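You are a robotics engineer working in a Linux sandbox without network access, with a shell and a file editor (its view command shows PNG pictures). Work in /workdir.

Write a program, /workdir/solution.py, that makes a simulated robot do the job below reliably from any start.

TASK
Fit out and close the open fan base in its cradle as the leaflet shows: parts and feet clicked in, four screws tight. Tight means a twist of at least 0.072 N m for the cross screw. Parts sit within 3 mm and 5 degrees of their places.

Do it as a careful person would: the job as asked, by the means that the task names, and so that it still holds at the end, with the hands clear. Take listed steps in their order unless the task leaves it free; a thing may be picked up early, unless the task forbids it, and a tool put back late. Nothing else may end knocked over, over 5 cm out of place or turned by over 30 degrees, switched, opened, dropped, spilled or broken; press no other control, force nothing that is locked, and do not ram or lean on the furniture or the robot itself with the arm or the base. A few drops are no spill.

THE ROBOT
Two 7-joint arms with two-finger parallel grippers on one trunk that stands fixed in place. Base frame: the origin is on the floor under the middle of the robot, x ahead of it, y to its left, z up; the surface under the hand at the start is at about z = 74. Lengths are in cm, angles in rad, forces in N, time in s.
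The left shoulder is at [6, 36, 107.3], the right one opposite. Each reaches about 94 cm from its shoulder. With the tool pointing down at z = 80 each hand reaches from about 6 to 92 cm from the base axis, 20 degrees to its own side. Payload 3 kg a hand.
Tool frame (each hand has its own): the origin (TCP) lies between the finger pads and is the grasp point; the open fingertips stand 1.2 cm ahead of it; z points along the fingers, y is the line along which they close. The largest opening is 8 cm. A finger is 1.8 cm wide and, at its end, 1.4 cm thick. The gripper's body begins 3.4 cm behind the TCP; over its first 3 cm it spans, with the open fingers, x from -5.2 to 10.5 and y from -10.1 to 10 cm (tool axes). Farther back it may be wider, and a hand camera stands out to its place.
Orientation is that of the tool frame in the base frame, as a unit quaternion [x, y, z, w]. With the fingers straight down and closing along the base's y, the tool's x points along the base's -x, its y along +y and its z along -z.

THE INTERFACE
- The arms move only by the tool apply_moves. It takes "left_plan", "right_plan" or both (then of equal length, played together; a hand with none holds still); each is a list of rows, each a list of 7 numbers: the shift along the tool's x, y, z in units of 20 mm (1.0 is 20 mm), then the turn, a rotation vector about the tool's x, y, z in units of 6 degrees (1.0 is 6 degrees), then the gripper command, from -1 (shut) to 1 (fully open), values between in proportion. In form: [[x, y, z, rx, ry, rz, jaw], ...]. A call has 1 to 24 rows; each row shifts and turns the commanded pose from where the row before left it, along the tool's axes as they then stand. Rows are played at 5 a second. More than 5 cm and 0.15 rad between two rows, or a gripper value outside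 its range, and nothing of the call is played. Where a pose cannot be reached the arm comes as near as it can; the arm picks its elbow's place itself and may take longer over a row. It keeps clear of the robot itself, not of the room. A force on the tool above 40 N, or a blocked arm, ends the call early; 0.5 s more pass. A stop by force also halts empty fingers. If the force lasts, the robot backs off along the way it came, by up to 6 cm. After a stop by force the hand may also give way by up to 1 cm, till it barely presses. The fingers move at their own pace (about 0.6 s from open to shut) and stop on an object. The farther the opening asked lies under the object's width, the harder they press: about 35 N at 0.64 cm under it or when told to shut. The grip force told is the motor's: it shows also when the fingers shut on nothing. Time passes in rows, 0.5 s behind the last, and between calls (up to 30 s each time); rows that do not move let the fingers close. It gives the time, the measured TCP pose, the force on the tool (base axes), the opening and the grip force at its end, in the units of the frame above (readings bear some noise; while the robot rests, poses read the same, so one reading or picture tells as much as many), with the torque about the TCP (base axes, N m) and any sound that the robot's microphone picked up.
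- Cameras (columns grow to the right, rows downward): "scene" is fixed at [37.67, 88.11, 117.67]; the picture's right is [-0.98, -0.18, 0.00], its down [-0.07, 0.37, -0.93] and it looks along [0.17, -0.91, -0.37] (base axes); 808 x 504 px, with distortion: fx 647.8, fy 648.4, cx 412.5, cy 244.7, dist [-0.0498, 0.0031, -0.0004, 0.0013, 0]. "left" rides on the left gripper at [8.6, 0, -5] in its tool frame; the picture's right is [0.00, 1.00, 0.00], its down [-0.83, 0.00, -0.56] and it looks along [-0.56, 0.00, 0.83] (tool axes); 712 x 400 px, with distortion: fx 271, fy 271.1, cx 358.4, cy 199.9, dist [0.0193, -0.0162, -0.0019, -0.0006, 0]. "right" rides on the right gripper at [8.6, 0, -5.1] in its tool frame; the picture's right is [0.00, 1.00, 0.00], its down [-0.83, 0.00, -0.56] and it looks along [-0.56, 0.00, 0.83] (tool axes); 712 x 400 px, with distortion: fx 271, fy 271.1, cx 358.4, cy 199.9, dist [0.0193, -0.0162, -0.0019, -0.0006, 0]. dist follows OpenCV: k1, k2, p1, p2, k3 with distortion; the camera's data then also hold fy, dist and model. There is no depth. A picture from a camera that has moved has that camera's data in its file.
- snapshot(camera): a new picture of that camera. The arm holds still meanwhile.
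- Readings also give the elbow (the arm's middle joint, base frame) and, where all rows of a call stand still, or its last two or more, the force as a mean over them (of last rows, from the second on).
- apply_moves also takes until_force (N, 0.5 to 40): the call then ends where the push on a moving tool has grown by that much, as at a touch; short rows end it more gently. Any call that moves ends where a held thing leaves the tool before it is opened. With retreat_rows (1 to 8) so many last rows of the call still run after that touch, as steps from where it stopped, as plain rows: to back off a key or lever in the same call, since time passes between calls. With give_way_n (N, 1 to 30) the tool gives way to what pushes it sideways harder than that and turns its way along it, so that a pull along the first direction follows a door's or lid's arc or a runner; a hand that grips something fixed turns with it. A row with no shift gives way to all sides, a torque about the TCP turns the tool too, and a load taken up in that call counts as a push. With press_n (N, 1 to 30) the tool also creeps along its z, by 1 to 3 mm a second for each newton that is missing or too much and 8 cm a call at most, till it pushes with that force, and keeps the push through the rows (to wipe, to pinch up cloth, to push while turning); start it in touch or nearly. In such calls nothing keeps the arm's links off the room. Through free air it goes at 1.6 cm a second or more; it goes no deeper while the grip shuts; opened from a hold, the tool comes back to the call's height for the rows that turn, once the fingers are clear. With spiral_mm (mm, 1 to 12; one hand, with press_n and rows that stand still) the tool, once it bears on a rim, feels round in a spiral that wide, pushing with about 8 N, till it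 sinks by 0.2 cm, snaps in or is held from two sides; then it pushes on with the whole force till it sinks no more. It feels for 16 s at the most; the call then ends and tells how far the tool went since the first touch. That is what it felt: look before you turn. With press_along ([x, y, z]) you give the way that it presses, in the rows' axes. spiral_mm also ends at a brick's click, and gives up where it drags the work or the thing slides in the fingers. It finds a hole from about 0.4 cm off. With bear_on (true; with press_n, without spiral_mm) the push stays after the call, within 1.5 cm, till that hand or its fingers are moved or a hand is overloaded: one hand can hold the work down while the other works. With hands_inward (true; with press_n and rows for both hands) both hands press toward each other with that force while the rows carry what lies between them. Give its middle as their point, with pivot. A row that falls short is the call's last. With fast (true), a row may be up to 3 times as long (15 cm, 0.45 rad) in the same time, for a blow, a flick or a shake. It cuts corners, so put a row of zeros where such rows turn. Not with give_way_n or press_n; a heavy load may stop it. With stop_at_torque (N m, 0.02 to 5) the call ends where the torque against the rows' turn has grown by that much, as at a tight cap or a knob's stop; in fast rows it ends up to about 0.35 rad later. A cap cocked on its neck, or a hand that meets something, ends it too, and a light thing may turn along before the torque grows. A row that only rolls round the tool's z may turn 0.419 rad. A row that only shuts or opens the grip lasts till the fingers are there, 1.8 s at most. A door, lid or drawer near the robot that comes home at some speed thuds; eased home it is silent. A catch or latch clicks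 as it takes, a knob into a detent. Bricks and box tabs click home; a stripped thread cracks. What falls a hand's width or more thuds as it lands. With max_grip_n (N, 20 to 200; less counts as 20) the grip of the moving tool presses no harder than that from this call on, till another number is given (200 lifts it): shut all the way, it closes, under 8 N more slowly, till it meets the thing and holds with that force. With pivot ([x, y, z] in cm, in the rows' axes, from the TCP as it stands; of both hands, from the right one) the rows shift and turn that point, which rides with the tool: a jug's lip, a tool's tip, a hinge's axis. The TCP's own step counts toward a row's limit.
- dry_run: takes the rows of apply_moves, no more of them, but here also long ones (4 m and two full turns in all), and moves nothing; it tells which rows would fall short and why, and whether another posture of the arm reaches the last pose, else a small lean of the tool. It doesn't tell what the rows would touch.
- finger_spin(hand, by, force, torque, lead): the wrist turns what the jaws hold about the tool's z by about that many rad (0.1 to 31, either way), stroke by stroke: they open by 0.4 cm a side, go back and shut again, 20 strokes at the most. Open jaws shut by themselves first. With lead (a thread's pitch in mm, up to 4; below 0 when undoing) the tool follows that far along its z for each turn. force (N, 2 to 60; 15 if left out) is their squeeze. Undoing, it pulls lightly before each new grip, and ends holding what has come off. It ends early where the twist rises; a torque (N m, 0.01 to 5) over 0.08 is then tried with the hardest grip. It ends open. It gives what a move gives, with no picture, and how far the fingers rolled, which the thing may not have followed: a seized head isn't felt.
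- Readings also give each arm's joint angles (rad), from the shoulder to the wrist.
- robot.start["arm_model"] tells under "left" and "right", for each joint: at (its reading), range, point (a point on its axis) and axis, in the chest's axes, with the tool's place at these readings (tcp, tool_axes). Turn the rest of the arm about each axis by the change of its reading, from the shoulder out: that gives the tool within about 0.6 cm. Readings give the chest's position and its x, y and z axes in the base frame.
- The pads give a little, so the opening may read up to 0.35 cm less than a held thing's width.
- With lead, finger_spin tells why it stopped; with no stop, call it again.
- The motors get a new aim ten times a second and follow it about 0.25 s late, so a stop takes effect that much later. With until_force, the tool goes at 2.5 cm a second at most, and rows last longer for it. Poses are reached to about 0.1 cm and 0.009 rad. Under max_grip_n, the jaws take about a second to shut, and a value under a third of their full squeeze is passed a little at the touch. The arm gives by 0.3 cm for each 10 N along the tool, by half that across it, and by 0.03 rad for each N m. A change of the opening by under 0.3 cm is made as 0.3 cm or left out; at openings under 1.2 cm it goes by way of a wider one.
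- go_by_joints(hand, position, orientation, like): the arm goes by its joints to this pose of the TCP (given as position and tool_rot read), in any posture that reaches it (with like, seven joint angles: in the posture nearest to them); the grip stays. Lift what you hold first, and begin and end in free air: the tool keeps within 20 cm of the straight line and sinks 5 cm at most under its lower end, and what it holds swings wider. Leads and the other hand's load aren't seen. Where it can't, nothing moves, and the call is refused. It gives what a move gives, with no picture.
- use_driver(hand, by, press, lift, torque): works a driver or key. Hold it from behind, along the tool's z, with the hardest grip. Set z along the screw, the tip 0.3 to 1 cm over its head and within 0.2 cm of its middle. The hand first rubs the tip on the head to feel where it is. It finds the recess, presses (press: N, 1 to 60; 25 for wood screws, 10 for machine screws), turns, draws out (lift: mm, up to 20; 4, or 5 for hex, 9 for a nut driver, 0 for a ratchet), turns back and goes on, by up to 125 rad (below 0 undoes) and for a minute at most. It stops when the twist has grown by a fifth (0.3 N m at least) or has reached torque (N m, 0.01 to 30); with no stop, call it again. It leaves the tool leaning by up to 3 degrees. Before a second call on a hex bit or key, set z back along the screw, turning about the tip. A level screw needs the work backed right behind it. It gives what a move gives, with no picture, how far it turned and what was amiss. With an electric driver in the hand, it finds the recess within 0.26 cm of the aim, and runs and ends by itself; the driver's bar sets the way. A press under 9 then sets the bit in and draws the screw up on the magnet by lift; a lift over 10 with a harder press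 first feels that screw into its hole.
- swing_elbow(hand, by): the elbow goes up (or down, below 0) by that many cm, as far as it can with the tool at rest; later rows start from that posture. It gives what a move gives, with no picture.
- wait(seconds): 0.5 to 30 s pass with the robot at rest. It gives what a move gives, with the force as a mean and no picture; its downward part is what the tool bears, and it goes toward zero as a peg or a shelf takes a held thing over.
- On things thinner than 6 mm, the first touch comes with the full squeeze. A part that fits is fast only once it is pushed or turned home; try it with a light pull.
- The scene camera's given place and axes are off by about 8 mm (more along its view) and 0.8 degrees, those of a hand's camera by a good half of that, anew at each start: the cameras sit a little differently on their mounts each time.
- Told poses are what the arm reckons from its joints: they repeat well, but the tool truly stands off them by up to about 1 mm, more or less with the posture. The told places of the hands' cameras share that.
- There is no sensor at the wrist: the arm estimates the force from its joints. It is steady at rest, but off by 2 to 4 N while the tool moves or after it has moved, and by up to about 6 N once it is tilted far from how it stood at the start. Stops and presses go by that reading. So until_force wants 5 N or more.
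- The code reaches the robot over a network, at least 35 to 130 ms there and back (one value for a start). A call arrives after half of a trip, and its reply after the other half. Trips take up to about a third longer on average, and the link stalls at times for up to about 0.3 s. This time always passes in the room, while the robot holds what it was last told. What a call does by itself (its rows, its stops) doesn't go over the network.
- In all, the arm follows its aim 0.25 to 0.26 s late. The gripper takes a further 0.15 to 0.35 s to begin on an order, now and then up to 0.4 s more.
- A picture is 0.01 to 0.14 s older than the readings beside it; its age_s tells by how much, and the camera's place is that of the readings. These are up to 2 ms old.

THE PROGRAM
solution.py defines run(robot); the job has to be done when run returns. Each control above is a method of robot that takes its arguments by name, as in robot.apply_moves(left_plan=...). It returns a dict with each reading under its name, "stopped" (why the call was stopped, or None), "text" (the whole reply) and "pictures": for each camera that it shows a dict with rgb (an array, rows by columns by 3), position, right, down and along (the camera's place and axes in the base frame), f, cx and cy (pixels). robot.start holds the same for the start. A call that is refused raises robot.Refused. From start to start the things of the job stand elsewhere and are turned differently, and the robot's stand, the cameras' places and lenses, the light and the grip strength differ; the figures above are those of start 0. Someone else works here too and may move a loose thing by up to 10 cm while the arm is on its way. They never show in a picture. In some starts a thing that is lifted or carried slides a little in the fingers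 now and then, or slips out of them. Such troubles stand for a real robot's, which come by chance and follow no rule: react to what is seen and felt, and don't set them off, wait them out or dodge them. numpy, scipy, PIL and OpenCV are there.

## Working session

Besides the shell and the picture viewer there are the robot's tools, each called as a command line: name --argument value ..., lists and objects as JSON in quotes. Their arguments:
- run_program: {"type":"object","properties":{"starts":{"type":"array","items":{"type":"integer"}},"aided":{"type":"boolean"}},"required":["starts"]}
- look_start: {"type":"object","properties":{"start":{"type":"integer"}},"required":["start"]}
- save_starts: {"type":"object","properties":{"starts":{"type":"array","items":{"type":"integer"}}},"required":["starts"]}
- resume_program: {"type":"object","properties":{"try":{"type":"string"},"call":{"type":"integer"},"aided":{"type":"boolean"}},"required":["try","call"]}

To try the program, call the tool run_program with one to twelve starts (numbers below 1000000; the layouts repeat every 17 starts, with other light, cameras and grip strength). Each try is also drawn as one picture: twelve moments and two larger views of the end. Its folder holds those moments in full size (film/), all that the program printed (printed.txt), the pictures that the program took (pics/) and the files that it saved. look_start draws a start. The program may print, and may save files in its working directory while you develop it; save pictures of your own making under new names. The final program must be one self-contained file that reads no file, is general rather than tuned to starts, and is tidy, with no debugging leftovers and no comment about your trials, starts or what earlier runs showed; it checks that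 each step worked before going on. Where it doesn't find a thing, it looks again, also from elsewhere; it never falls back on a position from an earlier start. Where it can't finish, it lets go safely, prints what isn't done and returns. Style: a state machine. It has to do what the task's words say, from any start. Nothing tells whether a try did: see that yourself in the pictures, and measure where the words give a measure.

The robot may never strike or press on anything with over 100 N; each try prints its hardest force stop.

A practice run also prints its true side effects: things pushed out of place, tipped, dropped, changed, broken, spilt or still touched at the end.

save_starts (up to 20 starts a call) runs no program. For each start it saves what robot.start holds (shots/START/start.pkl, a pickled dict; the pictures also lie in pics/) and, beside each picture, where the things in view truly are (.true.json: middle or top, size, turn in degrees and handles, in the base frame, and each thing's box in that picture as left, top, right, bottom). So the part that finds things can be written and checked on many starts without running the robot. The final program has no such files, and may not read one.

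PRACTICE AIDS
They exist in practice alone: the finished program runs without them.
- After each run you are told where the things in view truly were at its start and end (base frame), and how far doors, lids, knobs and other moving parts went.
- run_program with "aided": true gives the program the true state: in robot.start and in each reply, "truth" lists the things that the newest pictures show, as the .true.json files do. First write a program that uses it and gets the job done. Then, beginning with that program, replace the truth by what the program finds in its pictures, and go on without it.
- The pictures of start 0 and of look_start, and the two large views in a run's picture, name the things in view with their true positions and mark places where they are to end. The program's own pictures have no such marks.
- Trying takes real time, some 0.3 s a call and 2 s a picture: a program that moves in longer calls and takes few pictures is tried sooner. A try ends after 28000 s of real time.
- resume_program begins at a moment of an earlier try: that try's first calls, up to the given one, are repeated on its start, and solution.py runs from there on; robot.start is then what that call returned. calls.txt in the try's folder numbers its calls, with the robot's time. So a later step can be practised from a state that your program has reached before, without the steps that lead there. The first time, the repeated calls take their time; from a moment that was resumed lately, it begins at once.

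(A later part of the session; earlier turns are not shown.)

```bash
cd /workdir && mkdir -p dev && cat > dev/mont.py <<'E'
import sys,cv2,numpy as np
def mont(files,out,cols=2,scale=1.0):
    ims=[cv2.imread(f) if isinstance(f,str) else f for f in files]
    h=max(i.shape[0] for i in ims); w=max(i.shape[1] for i in ims)
    rows=(len(ims)+cols-1)//cols
    M=np.zeros((rows*h,cols*w,3),np.uint8)
    for k,i in enumerate(ims):
        M[(k//cols)*h:(k//cols)*h+i.shape[0],(k%cols)*w:(k%cols)*w+i.shape[1]]=i
        if isinstance(files[k],str): cv2.putText(M,files[k][-30:],((k%cols)*w+3,(k//cols)*h+h-5),0,0.4,(0,255,255),1)
    if scale!=1: M=cv2.resize(M,None,fx=scale,fy=scale,interpolation=cv2.INTER_CUBIC if scale>1 else cv2.INTER_AREA)
    cv2.imwrite(out,M)
if __name__=='__main__':
    mont(sys.argv[4:],sys.argv[1],int(sys.argv[2]),float(sys.argv[3]))
E
python3 dev/mont.py /tmp/m.png 2 1 shots/{0,1,2,3}/pics/000_{right,left}.png
python3 - <<'E'
import json,pickle
for s in range(17):
    T={}
    for c in ['scene','left','right']:
        for t in json.load(open(f'/workdir/shots/{s}/pics/000_{c}.true.json'))['things']:
            T[(t['name'],tuple(t['centre']))]=t
    d=pickle.load(open(f'/workdir/shots/{s}/start.pkl','rb'))
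    print('---',s,d['left_position'],d['right_position'],d['chest position'],d['pictures']['scene']['position'])
    for k in sorted(T):
        t=T[k]; print('  ',t['name'],t['centre'],t['size'],t['yaw'],t['tilt'],t['foot_top_z'],t.get('handles',''))
E
```

```text
--- 0 [52.47, 20.23, 105.92] [57.61, -23.89, 105.28] [-0.01, 0.01, 107.29] [ 37.67  88.11 117.67]
   cross screw [44.9, -8.1, 74.8] [0.9, 0.9, 1.6] 162.0 0 [74.0, 75.6] 
   cross screw [45.2, 8.5, 74.8] [0.9, 0.9, 1.6] -24.0 0 [74.0, 75.6] 
   cross screw [45.8, -16.2, 74.8] [0.9, 0.9, 1.6] -137.0 0 [74.0, 75.6] 
   cross screw [78.0, 11.7, 76.1] [0.9, 0.9, 1.6] -107.0 0 [75.3, 76.9] 
   felt ring [52.5, -31.5, 74.7] [2.4, 2.4, 1.4] -90.0 0 [74.0, 75.3] 
   hanger plate [77.2, 11.0, 74.6] [22.4, 12.1, 1.3] -88.0 0 [74.0, 75.3] 
   open fan base [59.0, 11.0, 77.5] [23.3, 12.9, 4.7] -90.0 0 [75.2, 79.9] 
   red screwdriver [57.7, -23.3, 75.5] [20.4, 3.4, 3.1] -18.0 0 [74.0, 77.1] [[52.4, -21.5, 75.5]]
   rubber foot [73.2, -1.6, 75.0] [1.8, 1.8, 1.9] 88.0 0 [74.0, 75.9] 
   rubber foot [76.3, 8.2, 75.1] [1.8, 1.8, 1.9] 172.0 0 [74.1, 76.0] 
   rubber foot [77.6, -5.3, 75.0] [1.8, 1.8, 1.9] 141.0 0 [74.0, 75.9] 
   run capacitor [66.2, 35.2, 74.9] [4.5, 2.0, 1.8] 99.0 0 [74.0, 75.8] 
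   shaft spacer [64.5, -31.5, 74.6] [1.4, 1.4, 1.2] -90.0 0 [74.0, 75.2] 
   sleeve bush [58.5, -31.5, 74.7] [1.6, 1.6, 1.4] -90.0 0 [74.0, 75.4] 
   speed switch [40.8, 10.6, 75.0] [3.4, 3.0, 2.1] -137.0 0 [74.0, 76.1] 
   terminal block [46.1, 19.6, 74.9] [2.0, 3.6, 1.9] 15.0 0 [74.0, 75.9] 
--- 1 [61.44, 18.86, 108.16] [43.43, -29.8, 108.99] [-0.01, 0.0, 107.31] [ 34.72 -66.86 143.73]
   cross screw [49.3, -1.3, 74.8] [0.9, 0.9, 1.6] 40.0 0 [74.0, 75.6] 
   cross screw [73.3, -26.0, 74.8] [0.9, 0.9, 1.6] 65.0 0 [74.0, 75.6] 
   cross screw [77.9, -0.8, 74.9] [0.9, 0.9, 1.6] -123.0 0 [74.1, 75.7] 
   cross screw [81.1, -5.2, 74.9] [0.9, 0.9, 1.6] 117.0 0 [74.1, 75.7] 
   fuse tube [61.0, 39.2, 86.2] [2.7, 2.7, 5.4] -90.0 0 [83.5, 88.9] 
   hanger plate [76.7, -7.1, 74.6] [22.4, 12.1, 1.3] -91.0 0 [74.0, 75.3] 
   oil bottle [61.0, 52.8, 89.0] [3.4, 3.4, 11.0] -90.0 0 [83.5, 94.5] 
   red screwdriver [62.1, -39.3, 75.5] [20.4, 3.4, 3.1] 13.0 0 [74.0, 77.1] [[56.6, -40.7, 75.5]]
   round capacitor [61.0, 46.0, 86.9] [2.8, 2.8, 6.9] -90.0 0 [83.5, 90.4] 
   rubber foot [43.9, -27.0, 75.0] [1.8, 1.8, 1.9] -114.0 0 [74.0, 75.9] 
   rubber foot [49.1, -18.1, 74.9] [1.8, 1.8, 1.9] 90.0 90 [73.6, 76.2] 
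   rubber foot [71.2, -14.5, 75.0] [1.8, 1.8, 1.9] -143.0 173 [74.0, 76.1] 
   run capacitor [67.0, 9.9, 74.9] [4.5, 2.0, 1.8] -90.0 0 [74.0, 75.8] 
   solder tube [61.0, 32.4, 87.2] [2.3, 2.3, 7.5] -90.0 0 [83.5, 91.0] 
   speed switch [49.8, 14.7, 75.0] [3.4, 3.0, 2.1] -2.0 0 [74.0, 76.1] 
   terminal block [44.1, 6.5, 74.9] [2.0, 3.6, 1.9] -25.0 0 [74.0, 75.9] 
--- 2 [48.24, 5.0, 100.59] [41.2, -37.99, 101.06] [-0.01, 0.0, 107.3] [ 40.86 -78.86 138.3 ]
   cross screw [50.5, -33.6, 74.8] [0.9, 0.9, 1.6] -147.0 0 [74.0, 75.6] 
   cross screw [72.3, 2.4, 76.0] [0.9, 0.9, 1.6] -77.0 0 [75.2, 76.8] 
   cross screw [76.4, -32.9, 74.8] [0.9, 0.9, 1.6] -115.0 0 [74.0, 75.6] 
   cross screw [83.0, -17.4, 74.9] [0.9, 0.9, 1.6] 166.0 0 [74.1, 75.7] 
   felt ring [57.5, -51.5, 74.7] [2.4, 2.4, 1.4] -90.0 0 [74.0, 75.3] 
   hanger plate [81.3, -12.5, 74.6] [22.4, 12.1, 1.3] -92.0 0 [74.0, 75.3] 
   open fan base [64.0, -9.0, 77.5] [23.3, 12.9, 4.7] -90.0 0 [75.2, 79.9] 
   rubber foot [51.1, -28.9, 75.0] [1.8, 1.8, 1.9] -49.0 0 [74.0, 75.9] 
   rubber foot [51.6, -4.5, 75.0] [1.8, 1.8, 1.9] -175.0 0 [74.0, 75.9] 
   rubber foot [83.7, -28.3, 75.0] [1.8, 1.8, 1.9] -76.0 0 [74.0, 75.9] 
   run capacitor [64.3, 16.6, 74.9] [4.5, 2.0, 1.8] -148.0 0 [74.0, 75.8] 
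   sleeve bush [63.5, -51.5, 74.7] [1.6, 1.6, 1.4] -90.0 0 [74.0, 75.4] 
   solder tube [66.0, 32.4, 87.2] [2.3, 2.3, 7.5] -90.0 0 [83.5, 91.0] 
   speed switch [73.8, 12.9, 75.0] [3.4, 3.0, 2.1] 49.0 0 [74.0, 76.1] 
   studded end shield [60.0, -62.0, 78.1] [8.0, 8.0, 8.2] -84.0 0 [74.0, 82.2] 
   terminal block [60.6, 10.4, 74.9] [2.0, 3.6, 1.9] 172.0 0 [74.0, 75.9] 
--- 3 [56.83, 16.81, 102.28] [56.3, -29.38, 104.55] [-0.01, 0.01, 107.33] [ 43.3   77.83 118.97]
   cross screw [45.4, -2.3, 74.8] [0.9, 0.9, 1.6] 74.0 0 [74.0, 75.6] 
   cross screw [72.6, -11.8, 74.8] [0.9, 0.9, 1.6] -178.0 0 [74.0, 75.6] 
   cross screw [73.2, 3.4, 74.9] [0.9, 0.9, 1.6] -87.0 0 [74.1, 75.7] 
   cross screw [75.3, 11.4, 74.9] [0.9, 0.9, 1.6] -91.0 0 [74.1, 75.7] 
   felt ring [52.5, -41.5, 74.7] [2.4, 2.4, 1.4] -90.0 0 [74.0, 75.3] 
   hanger plate [77.2, 1.0, 74.6] [22.4, 12.1, 1.3] -88.0 0 [74.0, 75.3] 
   open fan base [59.0, 1.0, 77.5] [23.3, 12.9, 4.7] -90.0 0 [75.2, 79.9] 
   red screwdriver [66.6, -28.9, 75.5] [20.4, 3.4, 3.1] 31.0 0 [74.0, 77.1] [[61.8, -31.8, 75.5]]
   rubber foot [48.5, -13.6, 75.0] [1.8, 1.8, 1.9] -135.0 0 [74.0, 75.9] 
   rubber foot [59.6, -14.8, 74.9] [1.8, 1.8, 1.9] 0.0 90 [73.6, 76.2] 
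   rubber foot [69.1, -14.4, 74.9] [1.8, 1.8, 1.9] 93.0 90 [74.0, 75.8] 
   run capacitor [49.4, 23.2, 74.9] [4.5, 2.0, 1.8] -66.0 0 [74.0, 75.8] 
   sleeve bush [58.5, -41.5, 74.7] [1.6, 1.6, 1.4] -90.0 0 [74.0, 75.4] 
   solder tube [61.0, 42.4, 87.2] [2.3, 2.3, 7.5] -90.0 0 [83.5, 91.0] 
   speed switch [43.5, 14.4, 75.0] [3.4, 3.0, 2.1] -166.0 0 [74.0, 76.1] 
   terminal block [60.3, 19.2, 74.9] [2.0, 3.6, 1.9] 118.0 0 [74.0, 75.9] 
--- 4 [51.4, 17.79, 110.58] [58.88, -34.16, 99.77] [0.01, 0.01, 107.3] [ 41.45 -18.04 176.5 ]
   black bush cover [71.0, -41.5, 75.0] [3.5, 3.5, 2.0] 90.0 0 [74.0, 75.9] 
   cross screw [43.7, -1.6, 74.8] [0.9, 0.9, 1.6] -75.0 0 [74.0, 75.6] 
   cross screw [60.5, -13.9, 74.3] [0.9, 0.9, 1.6] 10.0 78 [73.6, 75.1] 
   cross screw [78.1, -15.8, 74.8] [0.9, 0.9, 1.6] -125.0 0 [74.0, 75.6] 
   cross screw [78.2, 3.5, 74.9] [0.9, 0.9, 1.6] -76.0 0 [74.1, 75.7] 
   felt ring [52.5, -41.5, 74.7] [2.4, 2.4, 1.4] -90.0 0 [74.0, 75.3] 
   hanger plate [77.2, 1.0, 74.6] [22.4, 12.1, 1.3] -88.0 0 [74.0, 75.3] 
   red screwdriver [74.0, -29.9, 75.5] [20.4, 3.4, 3.1] -10.0 0 [74.0, 77.1] [[68.5, -28.9, 75.5]]
   rubber foot [46.6, -8.1, 74.9] [1.8, 1.8, 1.9] -164.0 180 [74.0, 75.9] 
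   rubber foot [54.3, -15.2, 75.2] [1.8, 1.8, 1.9] 135.0 145 [73.7, 76.7] 
   rubber foot [69.9, -16.2, 75.0] [1.8, 1.8, 1.9] -104.0 0 [74.0, 75.9] 
   run capacitor [41.6, -8.4, 74.9] [4.5, 2.0, 1.8] 157.0 0 [74.0, 75.8] 
   shaft spacer [64.5, -41.5, 74.6] [1.4, 1.4, 1.2] -90.0 0 [74.0, 75.2] 
   sleeve bush [58.5, -41.5, 74.7] [1.6, 1.6, 1.4] -90.0 0 [74.0, 75.4] 
   speed switch [42.1, 19.4, 75.0] [3.4, 3.0, 2.1] 78.0 0 [74.0, 76.1] 
   terminal block [54.7, 26.2, 74.9] [2.0, 3.6, 1.9] -119.0 0 [74.0, 75.9] 
--- 5 [55.46, 10.09, 102.4] [47.27, -33.2, 103.31] [0.01, 0.0, 107.31] [  7.35 -75.84 110.43]
   cross screw [44.7, -25.1, 74.8] [0.9, 0.9, 1.6] -79.0 0 [74.0, 75.6] 
   cross screw [48.2, -14.7, 74.8] [0.9, 0.9, 1.6] -127.0 0 [74.0, 75.6] 
   cross screw [70.4, -24.0, 74.8] [0.9, 0.9, 1.6] -48.0 0 [74.0, 75.6] 
   cross screw [79.7, -8.5, 74.9] [0.9, 0.9, 1.6] -109.0 0 [74.1, 75.7] 
   felt ring [52.5, -51.5, 74.7] [2.4, 2.4, 1.4] -90.0 0 [74.0, 75.3] 
   fuse tube [61.0, 39.2, 86.2] [2.7, 2.7, 5.4] -90.0 0 [83.5, 88.9] 
   hanger plate [76.8, -8.3, 74.6] [22.4, 12.1, 1.3] -92.0 0 [74.0, 75.3] 
   open fan base [59.0, -9.0, 77.5] [23.3, 12.9, 4.7] -90.0 0 [75.2, 79.9] 
   red screwdriver [66.7, -42.4, 75.5] [20.4, 3.4, 3.1] -23.0 0 [74.0, 77.1] [[61.5, -40.2, 75.5]]
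   rubber foot [44.5, -6.6, 75.0] [1.8, 1.8, 1.9] 71.0 0 [74.0, 75.9] 
   rubber foot [47.7, -28.9, 75.0] [1.8, 1.8, 1.9] -126.0 0 [74.0, 75.9] 
   rubber foot [76.8, -16.6, 75.1] [1.8, 1.8, 1.9] 58.0 0 [74.1, 76.0] 
   run capacitor [62.1, 16.6, 74.9] [4.5, 2.0, 1.8] 33.0 0 [74.0, 75.8] 
   solder tube [61.0, 32.4, 87.2] [2.3, 2.3, 7.5] -90.0 0 [83.5, 91.0] 
   speed switch [78.0, 16.7, 75.0] [3.4, 3.0, 2.1] -148.0 0 [74.0, 76.1] 
   terminal block [58.8, 9.2, 74.9] [2.0, 3.6, 1.9] 33.0 0 [74.0, 75.9] 
--- 6 [54.36, 15.36, 109.96] [58.38, -32.82, 102.76] [-0.0, 0.0, 107.3] [ 45.87 -80.08 131.65]
   cross screw [45.5, -13.8, 74.8] [0.9, 0.9, 1.6] -144.0 0 [74.0, 75.6] 
   cross screw [47.1, -18.1, 74.8] [0.9, 0.9, 1.6] -104.0 0 [74.0, 75.6] 
   cross screw [50.8, -24.5, 74.8] [0.9, 0.9, 1.6] 108.0 0 [74.0, 75.6] 
   cross screw [69.8, -15.8, 74.8] [0.9, 0.9, 1.6] -147.0 0 [74.0, 75.6] 
   felt ring [52.5, -51.5, 74.7] [2.4, 2.4, 1.4] -90.0 0 [74.0, 75.3] 
   fuse tube [61.0, 39.2, 86.2] [2.7, 2.7, 5.4] -90.0 0 [83.5, 88.9] 
   hanger plate [77.2, -6.4, 74.6] [22.4, 12.1, 1.3] -89.0 0 [74.0, 75.3] 
   red screwdriver [74.5, -36.6, 75.5] [20.4, 3.4, 3.1] 6.0 0 [74.0, 77.1] [[68.9, -37.2, 75.5]]
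   rubber foot [44.7, -0.2, 75.0] [1.8, 1.8, 1.9] -109.0 0 [74.0, 75.9] 
   rubber foot [47.6, -3.6, 75.0] [1.8, 1.8, 1.9] 5.0 0 [74.0, 75.9] 
   rubber foot [77.0, -15.4, 75.1] [1.8, 1.8, 1.9] 60.0 0 [74.1, 76.0] 
   run capacitor [50.7, 8.7, 74.9] [4.5, 2.0, 1.8] -28.0 0 [74.0, 75.8] 
   sleeve bush [58.5, -51.5, 74.7] [1.6, 1.6, 1.4] -90.0 0 [74.0, 75.4] 
   solder tube [61.0, 32.4, 87.2] [2.3, 2.3, 7.5] -90.0 0 [83.5, 91.0] 
   speed switch [61.7, 9.9, 75.0] [3.4, 3.0, 2.1] 40.0 0 [74.0, 76.1] 
   terminal block [73.0, 13.5, 74.9] [2.0, 3.6, 1.9] 4.0 0 [74.0, 75.9] 
--- 7 [54.81, 20.04, 105.67] [50.97, -29.84, 103.83] [0.0, 0.02, 107.3] [ 35.54 -23.83 174.49]
   cross screw [43.0, 10.3, 74.8] [0.9, 0.9, 1.6] -16.0 0 [74.0, 75.6] 
   cross screw [65.8, -14.6, 74.8] [0.9, 0.9, 1.6] -70.0 0 [74.0, 75.6] 
   cross screw [71.5, 1.4, 74.9] [0.9, 0.9, 1.6] -121.0 0 [74.1, 75.7] 
   cross screw [73.8, 4.6, 74.9] [0.9, 0.9, 1.6] -105.0 0 [74.1, 75.7] 
   felt ring [52.5, -41.5, 74.7] [2.4, 2.4, 1.4] -90.0 0 [74.0, 75.3] 
   hanger plate [77.2, 1.0, 74.6] [22.4, 12.1, 1.3] -88.0 0 [74.0, 75.3] 
   red screwdriver [71.7, -29.1, 75.5] [20.4, 3.4, 3.1] 1.0 0 [74.0, 77.1] [[66.0, -29.3, 75.5]]
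   rubber foot [43.4, -11.2, 75.0] [1.8, 1.8, 1.9] -78.0 0 [74.0, 75.9] 
   rubber foot [72.7, -6.9, 75.1] [1.8, 1.8, 1.9] -107.0 0 [74.1, 76.0] 
   rubber foot [77.3, -19.5, 75.0] [1.8, 1.8, 1.9] -82.0 0 [74.0, 75.9] 
   run capacitor [75.5, 26.7, 74.9] [4.5, 2.0, 1.8] 119.0 0 [74.0, 75.8] 
   shaft spacer [64.5, -41.5, 74.6] [1.4, 1.4, 1.2] -90.0 0 [74.0, 75.2] 
   sleeve bush [58.5, -41.5, 74.7] [1.6, 1.6, 1.4] -90.0 0 [74.0, 75.4] 
   solder tube [61.0, 42.4, 87.2] [2.3, 2.3, 7.5] -90.0 0 [83.5, 91.0] 
   speed switch [43.4, 2.4, 75.0] [3.4, 3.0, 2.1] -6.0 0 [74.0, 76.1] 
   terminal block [63.8, 24.7, 74.9] [2.0, 3.6, 1.9] 146.0 0 [74.0, 75.9] 
--- 8 [54.39, 11.8, 101.44] [49.23, -31.28, 108.16] [-0.01, -0.02, 107.31] [ 40.82 -85.54 116.32]
   cross screw [52.1, -22.8, 74.8] [0.9, 0.9, 1.6] -166.0 0 [74.0, 75.6] 
   cross screw [53.2, -9.5, 74.8] [0.9, 0.9, 1.6] -134.0 0 [74.0, 75.6] 
   cross screw [84.1, -18.9, 74.8] [0.9, 0.9, 1.6] 144.0 0 [74.0, 75.6] 
   cross screw [84.3, -4.0, 74.9] [0.9, 0.9, 1.6] 137.0 0 [74.1, 75.7] 
   felt ring [57.5, -46.5, 74.7] [2.4, 2.4, 1.4] -90.0 0 [74.0, 75.3] 
   fuse tube [66.0, 44.2, 86.2] [2.7, 2.7, 5.4] -90.0 0 [83.5, 88.9] 
   hanger plate [81.6, -3.9, 74.6] [22.4, 12.1, 1.3] -88.0 0 [74.0, 75.3] 
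   open fan base [64.0, -4.0, 77.5] [23.3, 12.9, 4.7] -90.0 0 [75.2, 79.9] 
   red screwdriver [70.1, -33.0, 75.5] [20.4, 3.4, 3.1] 31.0 0 [74.0, 77.1] [[65.2, -35.9, 75.5]]
   rubber foot [48.9, -9.1, 75.0] [1.8, 1.8, 1.9] 144.0 0 [74.0, 75.9] 
   rubber foot [49.7, -1.2, 75.0] [1.8, 1.8, 1.9] 170.0 0 [74.0, 75.9] 
   rubber foot [74.5, -18.5, 75.0] [1.8, 1.8, 1.9] 135.0 0 [74.0, 75.9] 
   run capacitor [45.5, 19.8, 74.9] [4.5, 2.0, 1.8] 77.0 0 [74.0, 75.8] 
   solder tube [66.0, 37.4, 87.2] [2.3, 2.3, 7.5] -90.0 0 [83.5, 91.0] 
   speed switch [42.8, 5.2, 75.0] [3.4, 3.0, 2.1] 90.0 0 [74.0, 76.1] 
   terminal block [81.1, 22.2, 74.9] [2.0, 3.6, 1.9] 2.0 0 [74.0, 75.9] 
--- 9 [62.78, 18.08, 110.66] [58.95, -33.6, 107.27] [-0.0, 0.01, 107.29] [ 46.48  -7.36 179.73]
   cross screw [53.6, 5.0, 74.8] [0.9, 0.9, 1.6] -170.0 0 [74.0, 75.6] 
   cross screw [75.4, -8.5, 74.8] [0.9, 0.9, 1.6] 88.0 0 [74.0, 75.6] 
   cross screw [80.1, -14.9, 74.9] [0.9, 0.9, 1.6] -49.0 0 [74.1, 75.7] 
   cross screw [82.2, 5.5, 74.9] [0.9, 0.9, 1.6] -13.0 0 [74.1, 75.7] 
   felt ring [57.5, -46.5, 74.7] [2.4, 2.4, 1.4] -90.0 0 [74.0, 75.3] 
   fuse tube [66.0, 44.2, 86.2] [2.7, 2.7, 5.4] -90.0 0 [83.5, 88.9] 
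   hanger plate [81.5, -4.7, 74.6] [22.4, 12.1, 1.3] -87.0 0 [74.0, 75.3] 
   red screwdriver [67.8, -37.1, 75.5] [20.4, 3.4, 3.1] 0.0 0 [74.0, 77.1] [[62.2, -37.0, 75.5]]
   rubber foot [53.9, -22.9, 75.0] [1.8, 1.8, 1.9] 73.0 0 [74.0, 75.9] 
   rubber foot [66.8, -18.9, 75.0] [1.8, 1.8, 1.9] 3.0 97 [73.7, 76.2] 
   rubber foot [78.5, -8.6, 75.1] [1.8, 1.8, 1.9] 76.0 0 [74.1, 76.0] 
   run capacitor [45.4, -10.5, 74.9] [4.5, 2.0, 1.8] -88.0 0 [74.0, 75.8] 
   sleeve bush [63.5, -46.5, 74.7] [1.6, 1.6, 1.4] -90.0 0 [74.0, 75.4] 
   solder tube [66.0, 37.4, 87.2] [2.3, 2.3, 7.5] -90.0 0 [83.5, 91.0] 
   speed switch [47.3, 19.4, 75.0] [3.4, 3.0, 2.1] 18.0 0 [74.0, 76.1] 
   terminal block [65.6, 15.0, 74.9] [2.0, 3.6, 1.9] -118.0 0 [74.0, 75.9] 
--- 10 [54.36, 16.46, 101.16] [51.57, -28.28, 99.76] [-0.01, 0.02, 107.3] [ 32.61  65.61 139.1 ]
   cross screw [47.5, 2.1, 74.8] [0.9, 0.9, 1.6] 180.0 0 [74.0, 75.6] 
   cross screw [68.8, -21.1, 74.8] [0.9, 0.9, 1.6] 133.0 0 [74.0, 75.6] 
   cross screw [69.2, -15.9, 74.8] [0.9, 0.9, 1.6] -40.0 0 [74.0, 75.6] 
   cross screw [69.7, 11.4, 74.8] [0.9, 0.9, 1.6] 108.0 0 [74.0, 75.6] 
   felt ring [52.5, -41.5, 74.7] [2.4, 2.4, 1.4] -90.0 0 [74.0, 75.3] 
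   hanger plate [77.2, 1.0, 74.6] [22.4, 12.1, 1.3] -88.0 0 [74.0, 75.3] 
   open fan base [59.0, 1.0, 77.5] [23.3, 12.9, 4.7] -90.0 0 [75.2, 79.9] 
   red screwdriver [64.7, -27.0, 75.5] [20.4, 3.4, 3.1] -1.0 0 [74.0, 77.1] [[59.1, -26.9, 75.5]]
   rubber foot [46.8, -17.9, 75.0] [1.8, 1.8, 1.9] -27.0 0 [74.0, 75.9] 
   rubber foot [49.1, -10.0, 75.0] [1.8, 1.8, 1.9] -145.0 0 [74.0, 75.9] 
   rubber foot [75.2, -8.9, 75.1] [1.8, 1.8, 1.9] 73.0 0 [74.1, 76.0] 
   run capacitor [64.2, 23.0, 74.9] [4.5, 2.0, 1.8] -106.0 0 [74.0, 75.8] 
   sleeve bush [58.5, -41.5, 74.7] [1.6, 1.6, 1.4] -90.0 0 [74.0, 75.4] 
   solder tube [61.0, 42.4, 87.2] [2.3, 2.3, 7.5] -90.0 0 [83.5, 91.0] 
   speed switch [77.8, 18.9, 75.0] [3.4, 3.0, 2.1] -48.0 0 [74.0, 76.1] 
   terminal block [82.1, 27.4, 74.9] [2.0, 3.6, 1.9] -168.0 0 [74.0, 75.9] 
--- 11 [55.52, 25.66, 100.34] [58.54, -19.48, 109.54] [0.01, 0.01, 107.3] [ 33.8  -70.05 108.69]
   cross screw [48.2, -5.0, 74.8] [0.9, 0.9, 1.6] 36.0 0 [74.0, 75.6] 
   cross screw [53.8, -9.0, 74.8] [0.9, 0.9, 1.6] -122.0 0 [74.0, 75.6] 
   cross screw [76.4, 10.7, 74.9] [0.9, 0.9, 1.6] -48.0 0 [74.1, 75.7] 
   cross screw [87.0, 7.4, 74.9] [0.9, 0.9, 1.6] -128.0 0 [74.1, 75.7] 
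   felt ring [57.5, -31.5, 74.7] [2.4, 2.4, 1.4] -90.0 0 [74.0, 75.3] 
   hanger plate [82.3, 11.4, 74.6] [22.4, 12.1, 1.3] -89.0 0 [74.0, 75.3] 
   open fan base [64.0, 11.0, 77.5] [23.3, 12.9, 4.7] -90.0 0 [75.2, 79.9] 
   red screwdriver [68.9, -22.5, 75.5] [20.4, 3.4, 3.1] -20.0 0 [74.0, 77.1] [[63.6, -20.6, 75.5]]
   rubber foot [63.4, -16.8, 74.9] [1.8, 1.8, 1.9] -102.0 180 [74.0, 75.9] 
   rubber foot [79.3, 7.1, 75.1] [1.8, 1.8, 1.9] 52.0 0 [74.1, 76.0] 
   rubber foot [81.4, -9.2, 75.0] [1.8, 1.8, 1.9] 72.0 0 [74.0, 75.9] 
   run capacitor [49.7, 9.5, 74.9] [4.5, 2.0, 1.8] -60.0 0 [74.0, 75.8] 
   sleeve bush [63.5, -31.5, 74.7] [1.6, 1.6, 1.4] -90.0 0 [74.0, 75.4] 
   solder tube [66.0, 52.4, 87.2] [2.3, 2.3, 7.5] -90.0 0 [83.5, 91.0] 
   speed switch [63.2, 31.8, 75.0] [3.4, 3.0, 2.1] 169.0 0 [74.0, 76.1] 
   terminal block [51.3, 30.3, 74.9] [2.0, 3.6, 1.9] 113.0 0 [74.0, 75.9] 
--- 12 [63.69, 25.22, 103.85] [49.1, -33.53, 105.73] [0.0, -0.0, 107.3] [ 37.58 -85.02 107.11]
   cross screw [43.3, -2.2, 74.8] [0.9, 0.9, 1.6] -157.0 0 [74.0, 75.6] 
   cross screw [43.4, -17.1, 74.8] [0.9, 0.9, 1.6] 133.0 0 [74.0, 75.6] 
   cross screw [68.4, -12.5, 74.8] [0.9, 0.9, 1.6] 21.0 0 [74.0, 75.6] 
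   cross screw [69.7, 5.0, 74.8] [0.9, 0.9, 1.6] -135.0 0 [74.0, 75.6] 
   felt ring [52.5, -46.5, 74.7] [2.4, 2.4, 1.4] -90.0 0 [74.0, 75.3] 
   fuse tube [61.0, 44.2, 86.2] [2.7, 2.7, 5.4] -90.0 0 [83.5, 88.9] 
   hanger plate [77.2, -4.0, 74.6] [22.4, 12.1, 1.3] -88.0 0 [74.0, 75.3] 
   red screwdriver [60.0, -37.9, 75.5] [20.4, 3.4, 3.1] -13.0 0 [74.0, 77.1] [[54.5, -36.7, 75.5]]
   round capacitor [61.0, 51.0, 86.9] [2.8, 2.8, 6.9] -90.0 0 [83.5, 90.4] 
   rubber foot [70.8, -9.1, 75.0] [1.8, 1.8, 1.9] 176.0 0 [74.0, 75.9] 
   rubber foot [76.6, -24.0, 75.0] [1.8, 1.8, 1.9] -130.0 0 [74.0, 75.9] 
   rubber foot [77.8, -4.6, 76.3] [1.8, 1.8, 1.9] -148.0 0 [75.3, 77.2] 
   run capacitor [51.4, 13.6, 74.9] [4.5, 2.0, 1.8] 24.0 0 [74.0, 75.8] 
   solder tube [61.0, 37.4, 87.2] [2.3, 2.3, 7.5] -90.0 0 [83.5, 91.0] 
   speed switch [46.2, 2.5, 75.0] [3.4, 3.0, 2.1] -126.0 0 [74.0, 76.1] 
   terminal block [79.9, 14.8, 74.9] [2.0, 3.6, 1.9] -163.0 0 [74.0, 75.9] 
--- 13 [51.51, 26.14, 102.56] [58.12, -24.26, 110.1] [0.02, -0.0, 107.3] [ 45.6  -72.2  125.42]
   cross screw [46.8, -5.3, 74.8] [0.9, 0.9, 1.6] -133.0 0 [74.0, 75.6] 
   cross screw [48.2, -1.5, 74.8] [0.9, 0.9, 1.6] -147.0 0 [74.0, 75.6] 
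   cross screw [78.5, -10.1, 74.9] [0.9, 0.9, 1.6] 169.0 0 [74.1, 75.7] 
   cross screw [81.1, -7.8, 74.9] [0.9, 0.9, 1.6] 144.0 0 [74.1, 75.7] 
   fuse tube [61.0, 49.2, 86.2] [2.7, 2.7, 5.4] -90.0 0 [83.5, 88.9] 
   hanger plate [76.5, -0.6, 74.6] [22.4, 12.1, 1.3] -87.0 0 [74.0, 75.3] 
   open fan base [59.0, 1.0, 77.5] [23.3, 12.9, 4.7] -90.0 0 [75.2, 79.9] 
   red screwdriver [72.3, -24.8, 75.5] [20.4, 3.4, 3.1] 27.0 0 [74.0, 77.1] [[67.3, -27.3, 75.5]]
   round capacitor [61.0, 56.0, 86.9] [2.8, 2.8, 6.9] -90.0 0 [83.5, 90.4] 
   rubber foot [46.1, -16.2, 75.0] [1.8, 1.8, 1.9] -151.0 0 [74.0, 75.9] 
   rubber foot [50.3, -14.9, 75.0] [1.8, 1.8, 1.9] 31.0 0 [74.0, 75.9] 
   rubber foot [77.9, -5.0, 75.1] [1.8, 1.8, 1.9] 142.0 0 [74.1, 76.0] 
   run capacitor [78.5, 15.7, 74.9] [4.5, 2.0, 1.8] -125.0 0 [74.0, 75.8] 
   solder tube [61.0, 42.4, 87.2] [2.3, 2.3, 7.5] -90.0 0 [83.5, 91.0] 
   speed switch [52.4, 28.3, 75.0] [3.4, 3.0, 2.1] 121.0 0 [74.0, 76.1] 
   terminal block [43.8, -0.1, 74.9] [2.0, 3.6, 1.9] 52.0 0 [74.0, 75.9] 
--- 14 [52.64, 21.21, 107.22] [57.52, -27.52, 106.51] [0.01, 0.02, 107.3] [ 23.65 -62.24 120.43]
   cross screw [44.0, -14.3, 74.8] [0.9, 0.9, 1.6] -24.0 0 [74.0, 75.6] 
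   cross screw [48.4, 9.5, 74.8] [0.9, 0.9, 1.6] -80.0 0 [74.0, 75.6] 
   cross screw [75.1, -21.6, 74.8] [0.9, 0.9, 1.6] 124.0 0 [74.0, 75.6] 
   cross screw [79.2, -5.1, 74.9] [0.9, 0.9, 1.6] 79.0 0 [74.1, 75.7] 
   felt ring [52.5, -41.5, 74.7] [2.4, 2.4, 1.4] -90.0 0 [74.0, 75.3] 
   hanger plate [77.2, 1.0, 74.6] [22.4, 12.1, 1.3] -88.0 0 [74.0, 75.3] 
   red screwdriver [62.7, -31.6, 75.5] [20.4, 3.4, 3.1] -20.0 0 [74.0, 77.1] [[57.4, -29.7, 75.5]]
   rubber foot [68.9, -17.0, 75.0] [1.8, 1.8, 1.9] -72.0 0 [74.0, 75.9] 
   rubber foot [69.7, -22.1, 75.0] [1.8, 1.8, 1.9] 49.0 0 [74.0, 75.9] 
   rubber foot [73.8, -8.6, 75.1] [1.8, 1.8, 1.9] 57.0 0 [74.1, 76.0] 
   run capacitor [43.2, 4.0, 74.9] [4.5, 2.0, 1.8] -126.0 0 [74.0, 75.8] 
   shaft spacer [64.5, -41.5, 74.6] [1.4, 1.4, 1.2] -90.0 0 [74.0, 75.2] 
   sleeve bush [58.5, -41.5, 74.7] [1.6, 1.6, 1.4] -90.0 0 [74.0, 75.4] 
   solder tube [61.0, 42.4, 87.2] [2.3, 2.3, 7.5] -90.0 0 [83.5, 91.0] 
   speed switch [71.0, 22.3, 75.0] [3.4, 3.0, 2.1] 174.0 0 [74.0, 76.1] 
   terminal block [63.5, 28.0, 74.9] [2.0, 3.6, 1.9] -179.0 0 [74.0, 75.9] 
--- 15 [59.58, 24.46, 100.34] [51.21, -26.29, 102.64] [-0.01, 0.0, 107.31] [ 36.94 -78.27 110.24]
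   cross screw [44.1, -0.7, 74.8] [0.9, 0.9, 1.6] -25.0 0 [74.0, 75.6] 
   cross screw [74.6, -6.8, 74.8] [0.9, 0.9, 1.6] -17.0 0 [74.0, 75.6] 
   cross screw [74.9, 4.2, 74.9] [0.9, 0.9, 1.6] -115.0 0 [74.1, 75.7] 
   cross screw [76.8, -2.0, 74.9] [0.9, 0.9, 1.6] -31.0 0 [74.1, 75.7] 
   felt ring [52.5, -46.5, 74.7] [2.4, 2.4, 1.4] -90.0 0 [74.0, 75.3] 
   fuse tube [61.0, 44.2, 86.2] [2.7, 2.7, 5.4] -90.0 0 [83.5, 88.9] 
   hanger plate [76.8, 4.9, 74.6] [22.4, 12.1, 1.3] -92.0 0 [74.0, 75.3] 
   red screwdriver [63.3, -35.1, 75.5] [20.4, 3.4, 3.1] -13.0 0 [74.0, 77.1] [[57.8, -33.9, 75.5]]
   round capacitor [61.0, 51.0, 86.9] [2.8, 2.8, 6.9] -90.0 0 [83.5, 90.4] 
   rubber foot [44.3, -19.8, 75.0] [1.8, 1.8, 1.9] -96.0 0 [74.0, 75.9] 
   rubber foot [68.9, -17.4, 74.9] [1.8, 1.8, 1.9] 117.0 34 [73.4, 76.4] 
   rubber foot [79.0, -19.4, 75.0] [1.8, 1.8, 1.9] 171.0 0 [74.0, 75.9] 
   run capacitor [42.2, 4.7, 74.9] [4.5, 2.0, 1.8] 173.0 0 [74.0, 75.8] 
   solder tube [61.0, 37.4, 87.2] [2.3, 2.3, 7.5] -90.0 0 [83.5, 91.0] 
   speed switch [51.1, 14.5, 75.0] [3.4, 3.0, 2.1] -34.0 0 [74.0, 76.1] 
   terminal block [62.0, 22.3, 74.9] [2.0, 3.6, 1.9] 167.0 0 [74.0, 75.9] 
--- 16 [50.7, 16.51, 100.99] [48.49, -23.39, 102.23] [0.01, -0.01, 107.31] [ 43.59  68.72 143.2 ]
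   cross screw [48.2, -6.8, 74.8] [0.9, 0.9, 1.6] 4.0 0 [74.0, 75.6] 
   cross screw [53.1, -13.4, 74.8] [0.9, 0.9, 1.6] 157.0 0 [74.0, 75.6] 
   cross screw [64.3, -14.4, 74.8] [0.9, 0.9, 1.6] -86.0 0 [74.0, 75.6] 
   cross screw [71.8, 6.0, 74.9] [0.9, 0.9, 1.6] -174.0 0 [74.1, 75.7] 
   felt ring [52.5, -41.5, 74.7] [2.4, 2.4, 1.4] -90.0 0 [74.0, 75.3] 
   hanger plate [76.7, 3.3, 74.6] [22.4, 12.1, 1.3] -91.0 0 [74.0, 75.3] 
   open fan base [59.0, 1.0, 77.5] [23.3, 12.9, 4.7] -90.0 0 [75.2, 79.9] 
   red screwdriver [65.1, -31.1, 75.5] [20.4, 3.4, 3.1] -22.0 0 [74.0, 77.1] [[59.8, -29.1, 75.5]]
   rubber foot [44.8, -22.3, 75.0] [1.8, 1.8, 1.9] 135.0 0 [74.0, 75.9] 
   rubber foot [47.9, 6.7, 75.0] [1.8, 1.8, 1.9] -154.0 0 [74.0, 75.9] 
   rubber foot [74.5, -0.2, 75.1] [1.8, 1.8, 1.9] -134.0 0 [74.1, 76.0] 
   run capacitor [51.9, 24.8, 74.9] [4.5, 2.0, 1.8] 10.0 0 [74.0, 75.8] 
   sleeve bush [58.5, -41.5, 74.7] [1.6, 1.6, 1.4] -90.0 0 [74.0, 75.4] 
   solder tube [61.0, 42.4, 87.2] [2.3, 2.3, 7.5] -90.0 0 [83.5, 91.0] 
   speed switch [67.5, 22.6, 75.0] [3.4, 3.0, 2.1] 48.0 0 [74.0, 76.1] 
   terminal block [43.5, 15.7, 74.9] [2.0, 3.6, 1.9] 96.0 0 [74.0, 75.9] 
```

View /tmp/m.png

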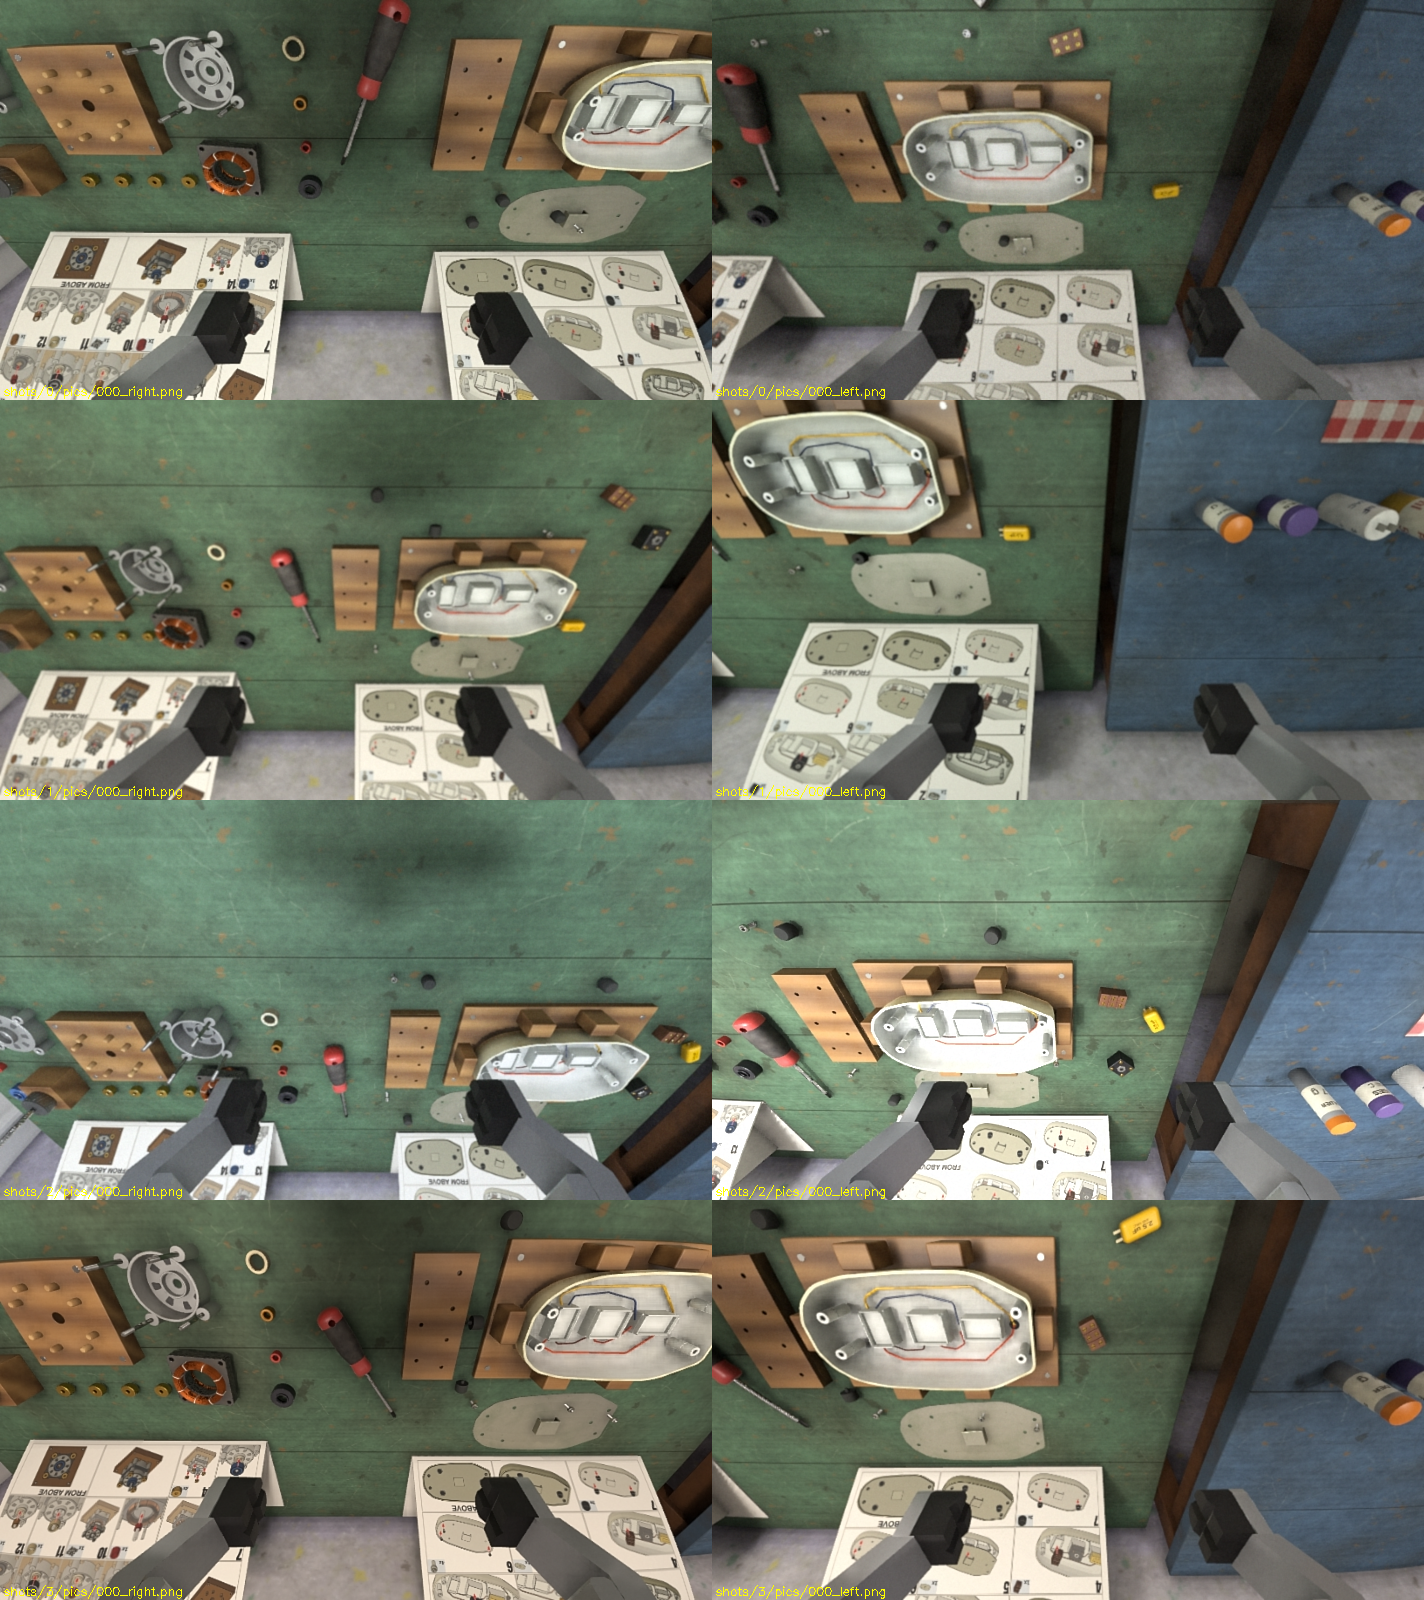

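```bash
cd /workdir && cat > dev/xlib.py <<'E'
import numpy as np, pickle
from scipy.spatial.transform import Rotation as Rot
DOWN = np.diag([-1.0, 1.0, -1.0])
def rz(d): return Rot.from_euler('z', d, degrees=True).as_matrix()
def ry(d): return Rot.from_euler('y', d, degrees=True).as_matrix()
def rx(d): return Rot.from_euler('x', d, degrees=True).as_matrix()
def ori(yaw=0, pitch=0, roll=0): return rz(yaw) @ ry(-pitch) @ rx(roll) @ DOWN
class X:
    def __init__(s, robot):
        s.r = robot; s.last = dict(robot.start); s.jaw = {h: s.last[h+'_width']/4-1 for h in ('left','right')}; s.n=0
        for h in s.jaw:
            if s.last[h+'_gripper_force']>5: s.jaw[h]=-1
    def upd(s, o):
        s.last.update(o); return o
    def pose(s, h): return np.array(s.last[h+'_position'],float), Rot.from_quat(s.last[h+'_tool_rot']).as_matrix()
    def rows(s, p0, R0, p1, R1, jaw, step=4.0, astep=0.13):
        rv = Rot.from_matrix(R0.T @ R1).as_rotvec()
        n = max(1, int(np.ceil(max(np.linalg.norm(p1-p0)/step, np.linalg.norm(rv)/astep))))
        out = []; R = R0
        for i in range(n):
            d = R.T @ (p1-p0)/n
            out.append([*(d/2), *(np.degrees(rv/n)/6), jaw]); R = R @ Rot.from_rotvec(rv/n).as_matrix()
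        return [[float(v) for v in r] for r in out]
    def go(s, h, p=None, R=None, w=None, step=4.0, say=False, **kw):
        p0, R0 = s.pose(h)
        if w is not None: s.jaw[h] = w/4-1
        rows = s.rows(p0, R0, p0 if p is None else np.array(p,float), R0 if R is None else R, s.jaw[h], step)
        for i in range(0, len(rows), 24):
            o = s.upd(s.r.apply_moves(**{h+'_plan': rows[i:i+24]}, **kw))
            if o['stopped']: break
        if say or o['stopped']: s.say(h,o,p)
        return o
    def raw(s,h,rows,say=True,**kw):
        o = s.upd(s.r.apply_moves(**{h+'_plan': [[float(v) for v in r] for r in rows]}, **kw)); s.jaw[h]=rows[-1][6]
        if say: s.say(h,o)
        return o
    def grip(s,h,w,n=1,**kw):
        return s.raw(h,[[0]*6+[w/4-1]]*n,**kw)
    def say(s,h,o,p=None):
        extra=[l for l in o['text'].split('\n') if not l.startswith(('left_','right_','chest','t:'))]
        print('t',o.get('t'),h,'aim',None if p is None else np.round(p,2).tolist(),'at',o.get(h+'_position'),o.get(h+'_tool_rot'),'F',o.get(h+'_force'),'M',o.get(h+'_moment'),'w',o.get(h+'_width'),'g',o.get(h+'_gripper_force'),'stop',o['stopped'],extra)
    def snap(s, c):
        o = s.upd(s.r.snapshot(camera=c)); 
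        pickle.dump(o, open('snap%03d_%s.pkl'%(s.n,c),'wb')); s.n+=1
        return o
    def look(s,h,target,dist,yaw=0,pitch=0):
        R=ori(yaw,pitch); along=R@np.array([-0.56,0,0.83]); cam=np.array(target,float)-along*dist
        s.go(h,cam-R@np.array([8.6,0,-5]),R,say=True); return s.snap(h)
    def truth(s,name=None):
        return [t for t in s.last.get('truth',[]) if name is None or t['name']==name]
E
cat > dev/e1.py <<'E'
def run(robot):
    x=X(robot)
    print(robot.start.get('truth'))
    o=x.look('left',[95,11,86],30,0,15)
    print(o['text']); print(o.keys())
    x.look('left',[97,16,90],20,0,15)
    x.look('left',[97,5,90],20,0,15)
    x.look('left',[91,16,81],20,0,15)
    o=x.go('left',[60,11,95],ori()); print(o['text'],o.keys(),o['pictures'].keys())
    x.look('left',[91,5,81],20,0,15)
    x.go('left',[60,11,95],ori())
    x.look('left',[59,11,78],20,0,-34)
    x.look('left',[59,11,78],18,0,0)
    x.go('left',[60,11,95],ori())
    x.look('left',[77,11,74],19,0,-20)
    x.go('left',[60,11,95],ori())
    x.look('left',[43,10,74],14,0,-10)
    x.look('left',[46,19,74],14,0,-10)
    x.go('left',[60,25,95],ori())
    x.look('left',[66,33,74],15,0,-10)
    x.go('left',[50,30,105],ori())
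    x.look('right',[59,-10,74],20,0,-20)
    x.look('right',[57,-23,74],20,0,-20)
E
cat dev/xlib.py dev/e1.py > solution.py
```

```text
(no output)
```

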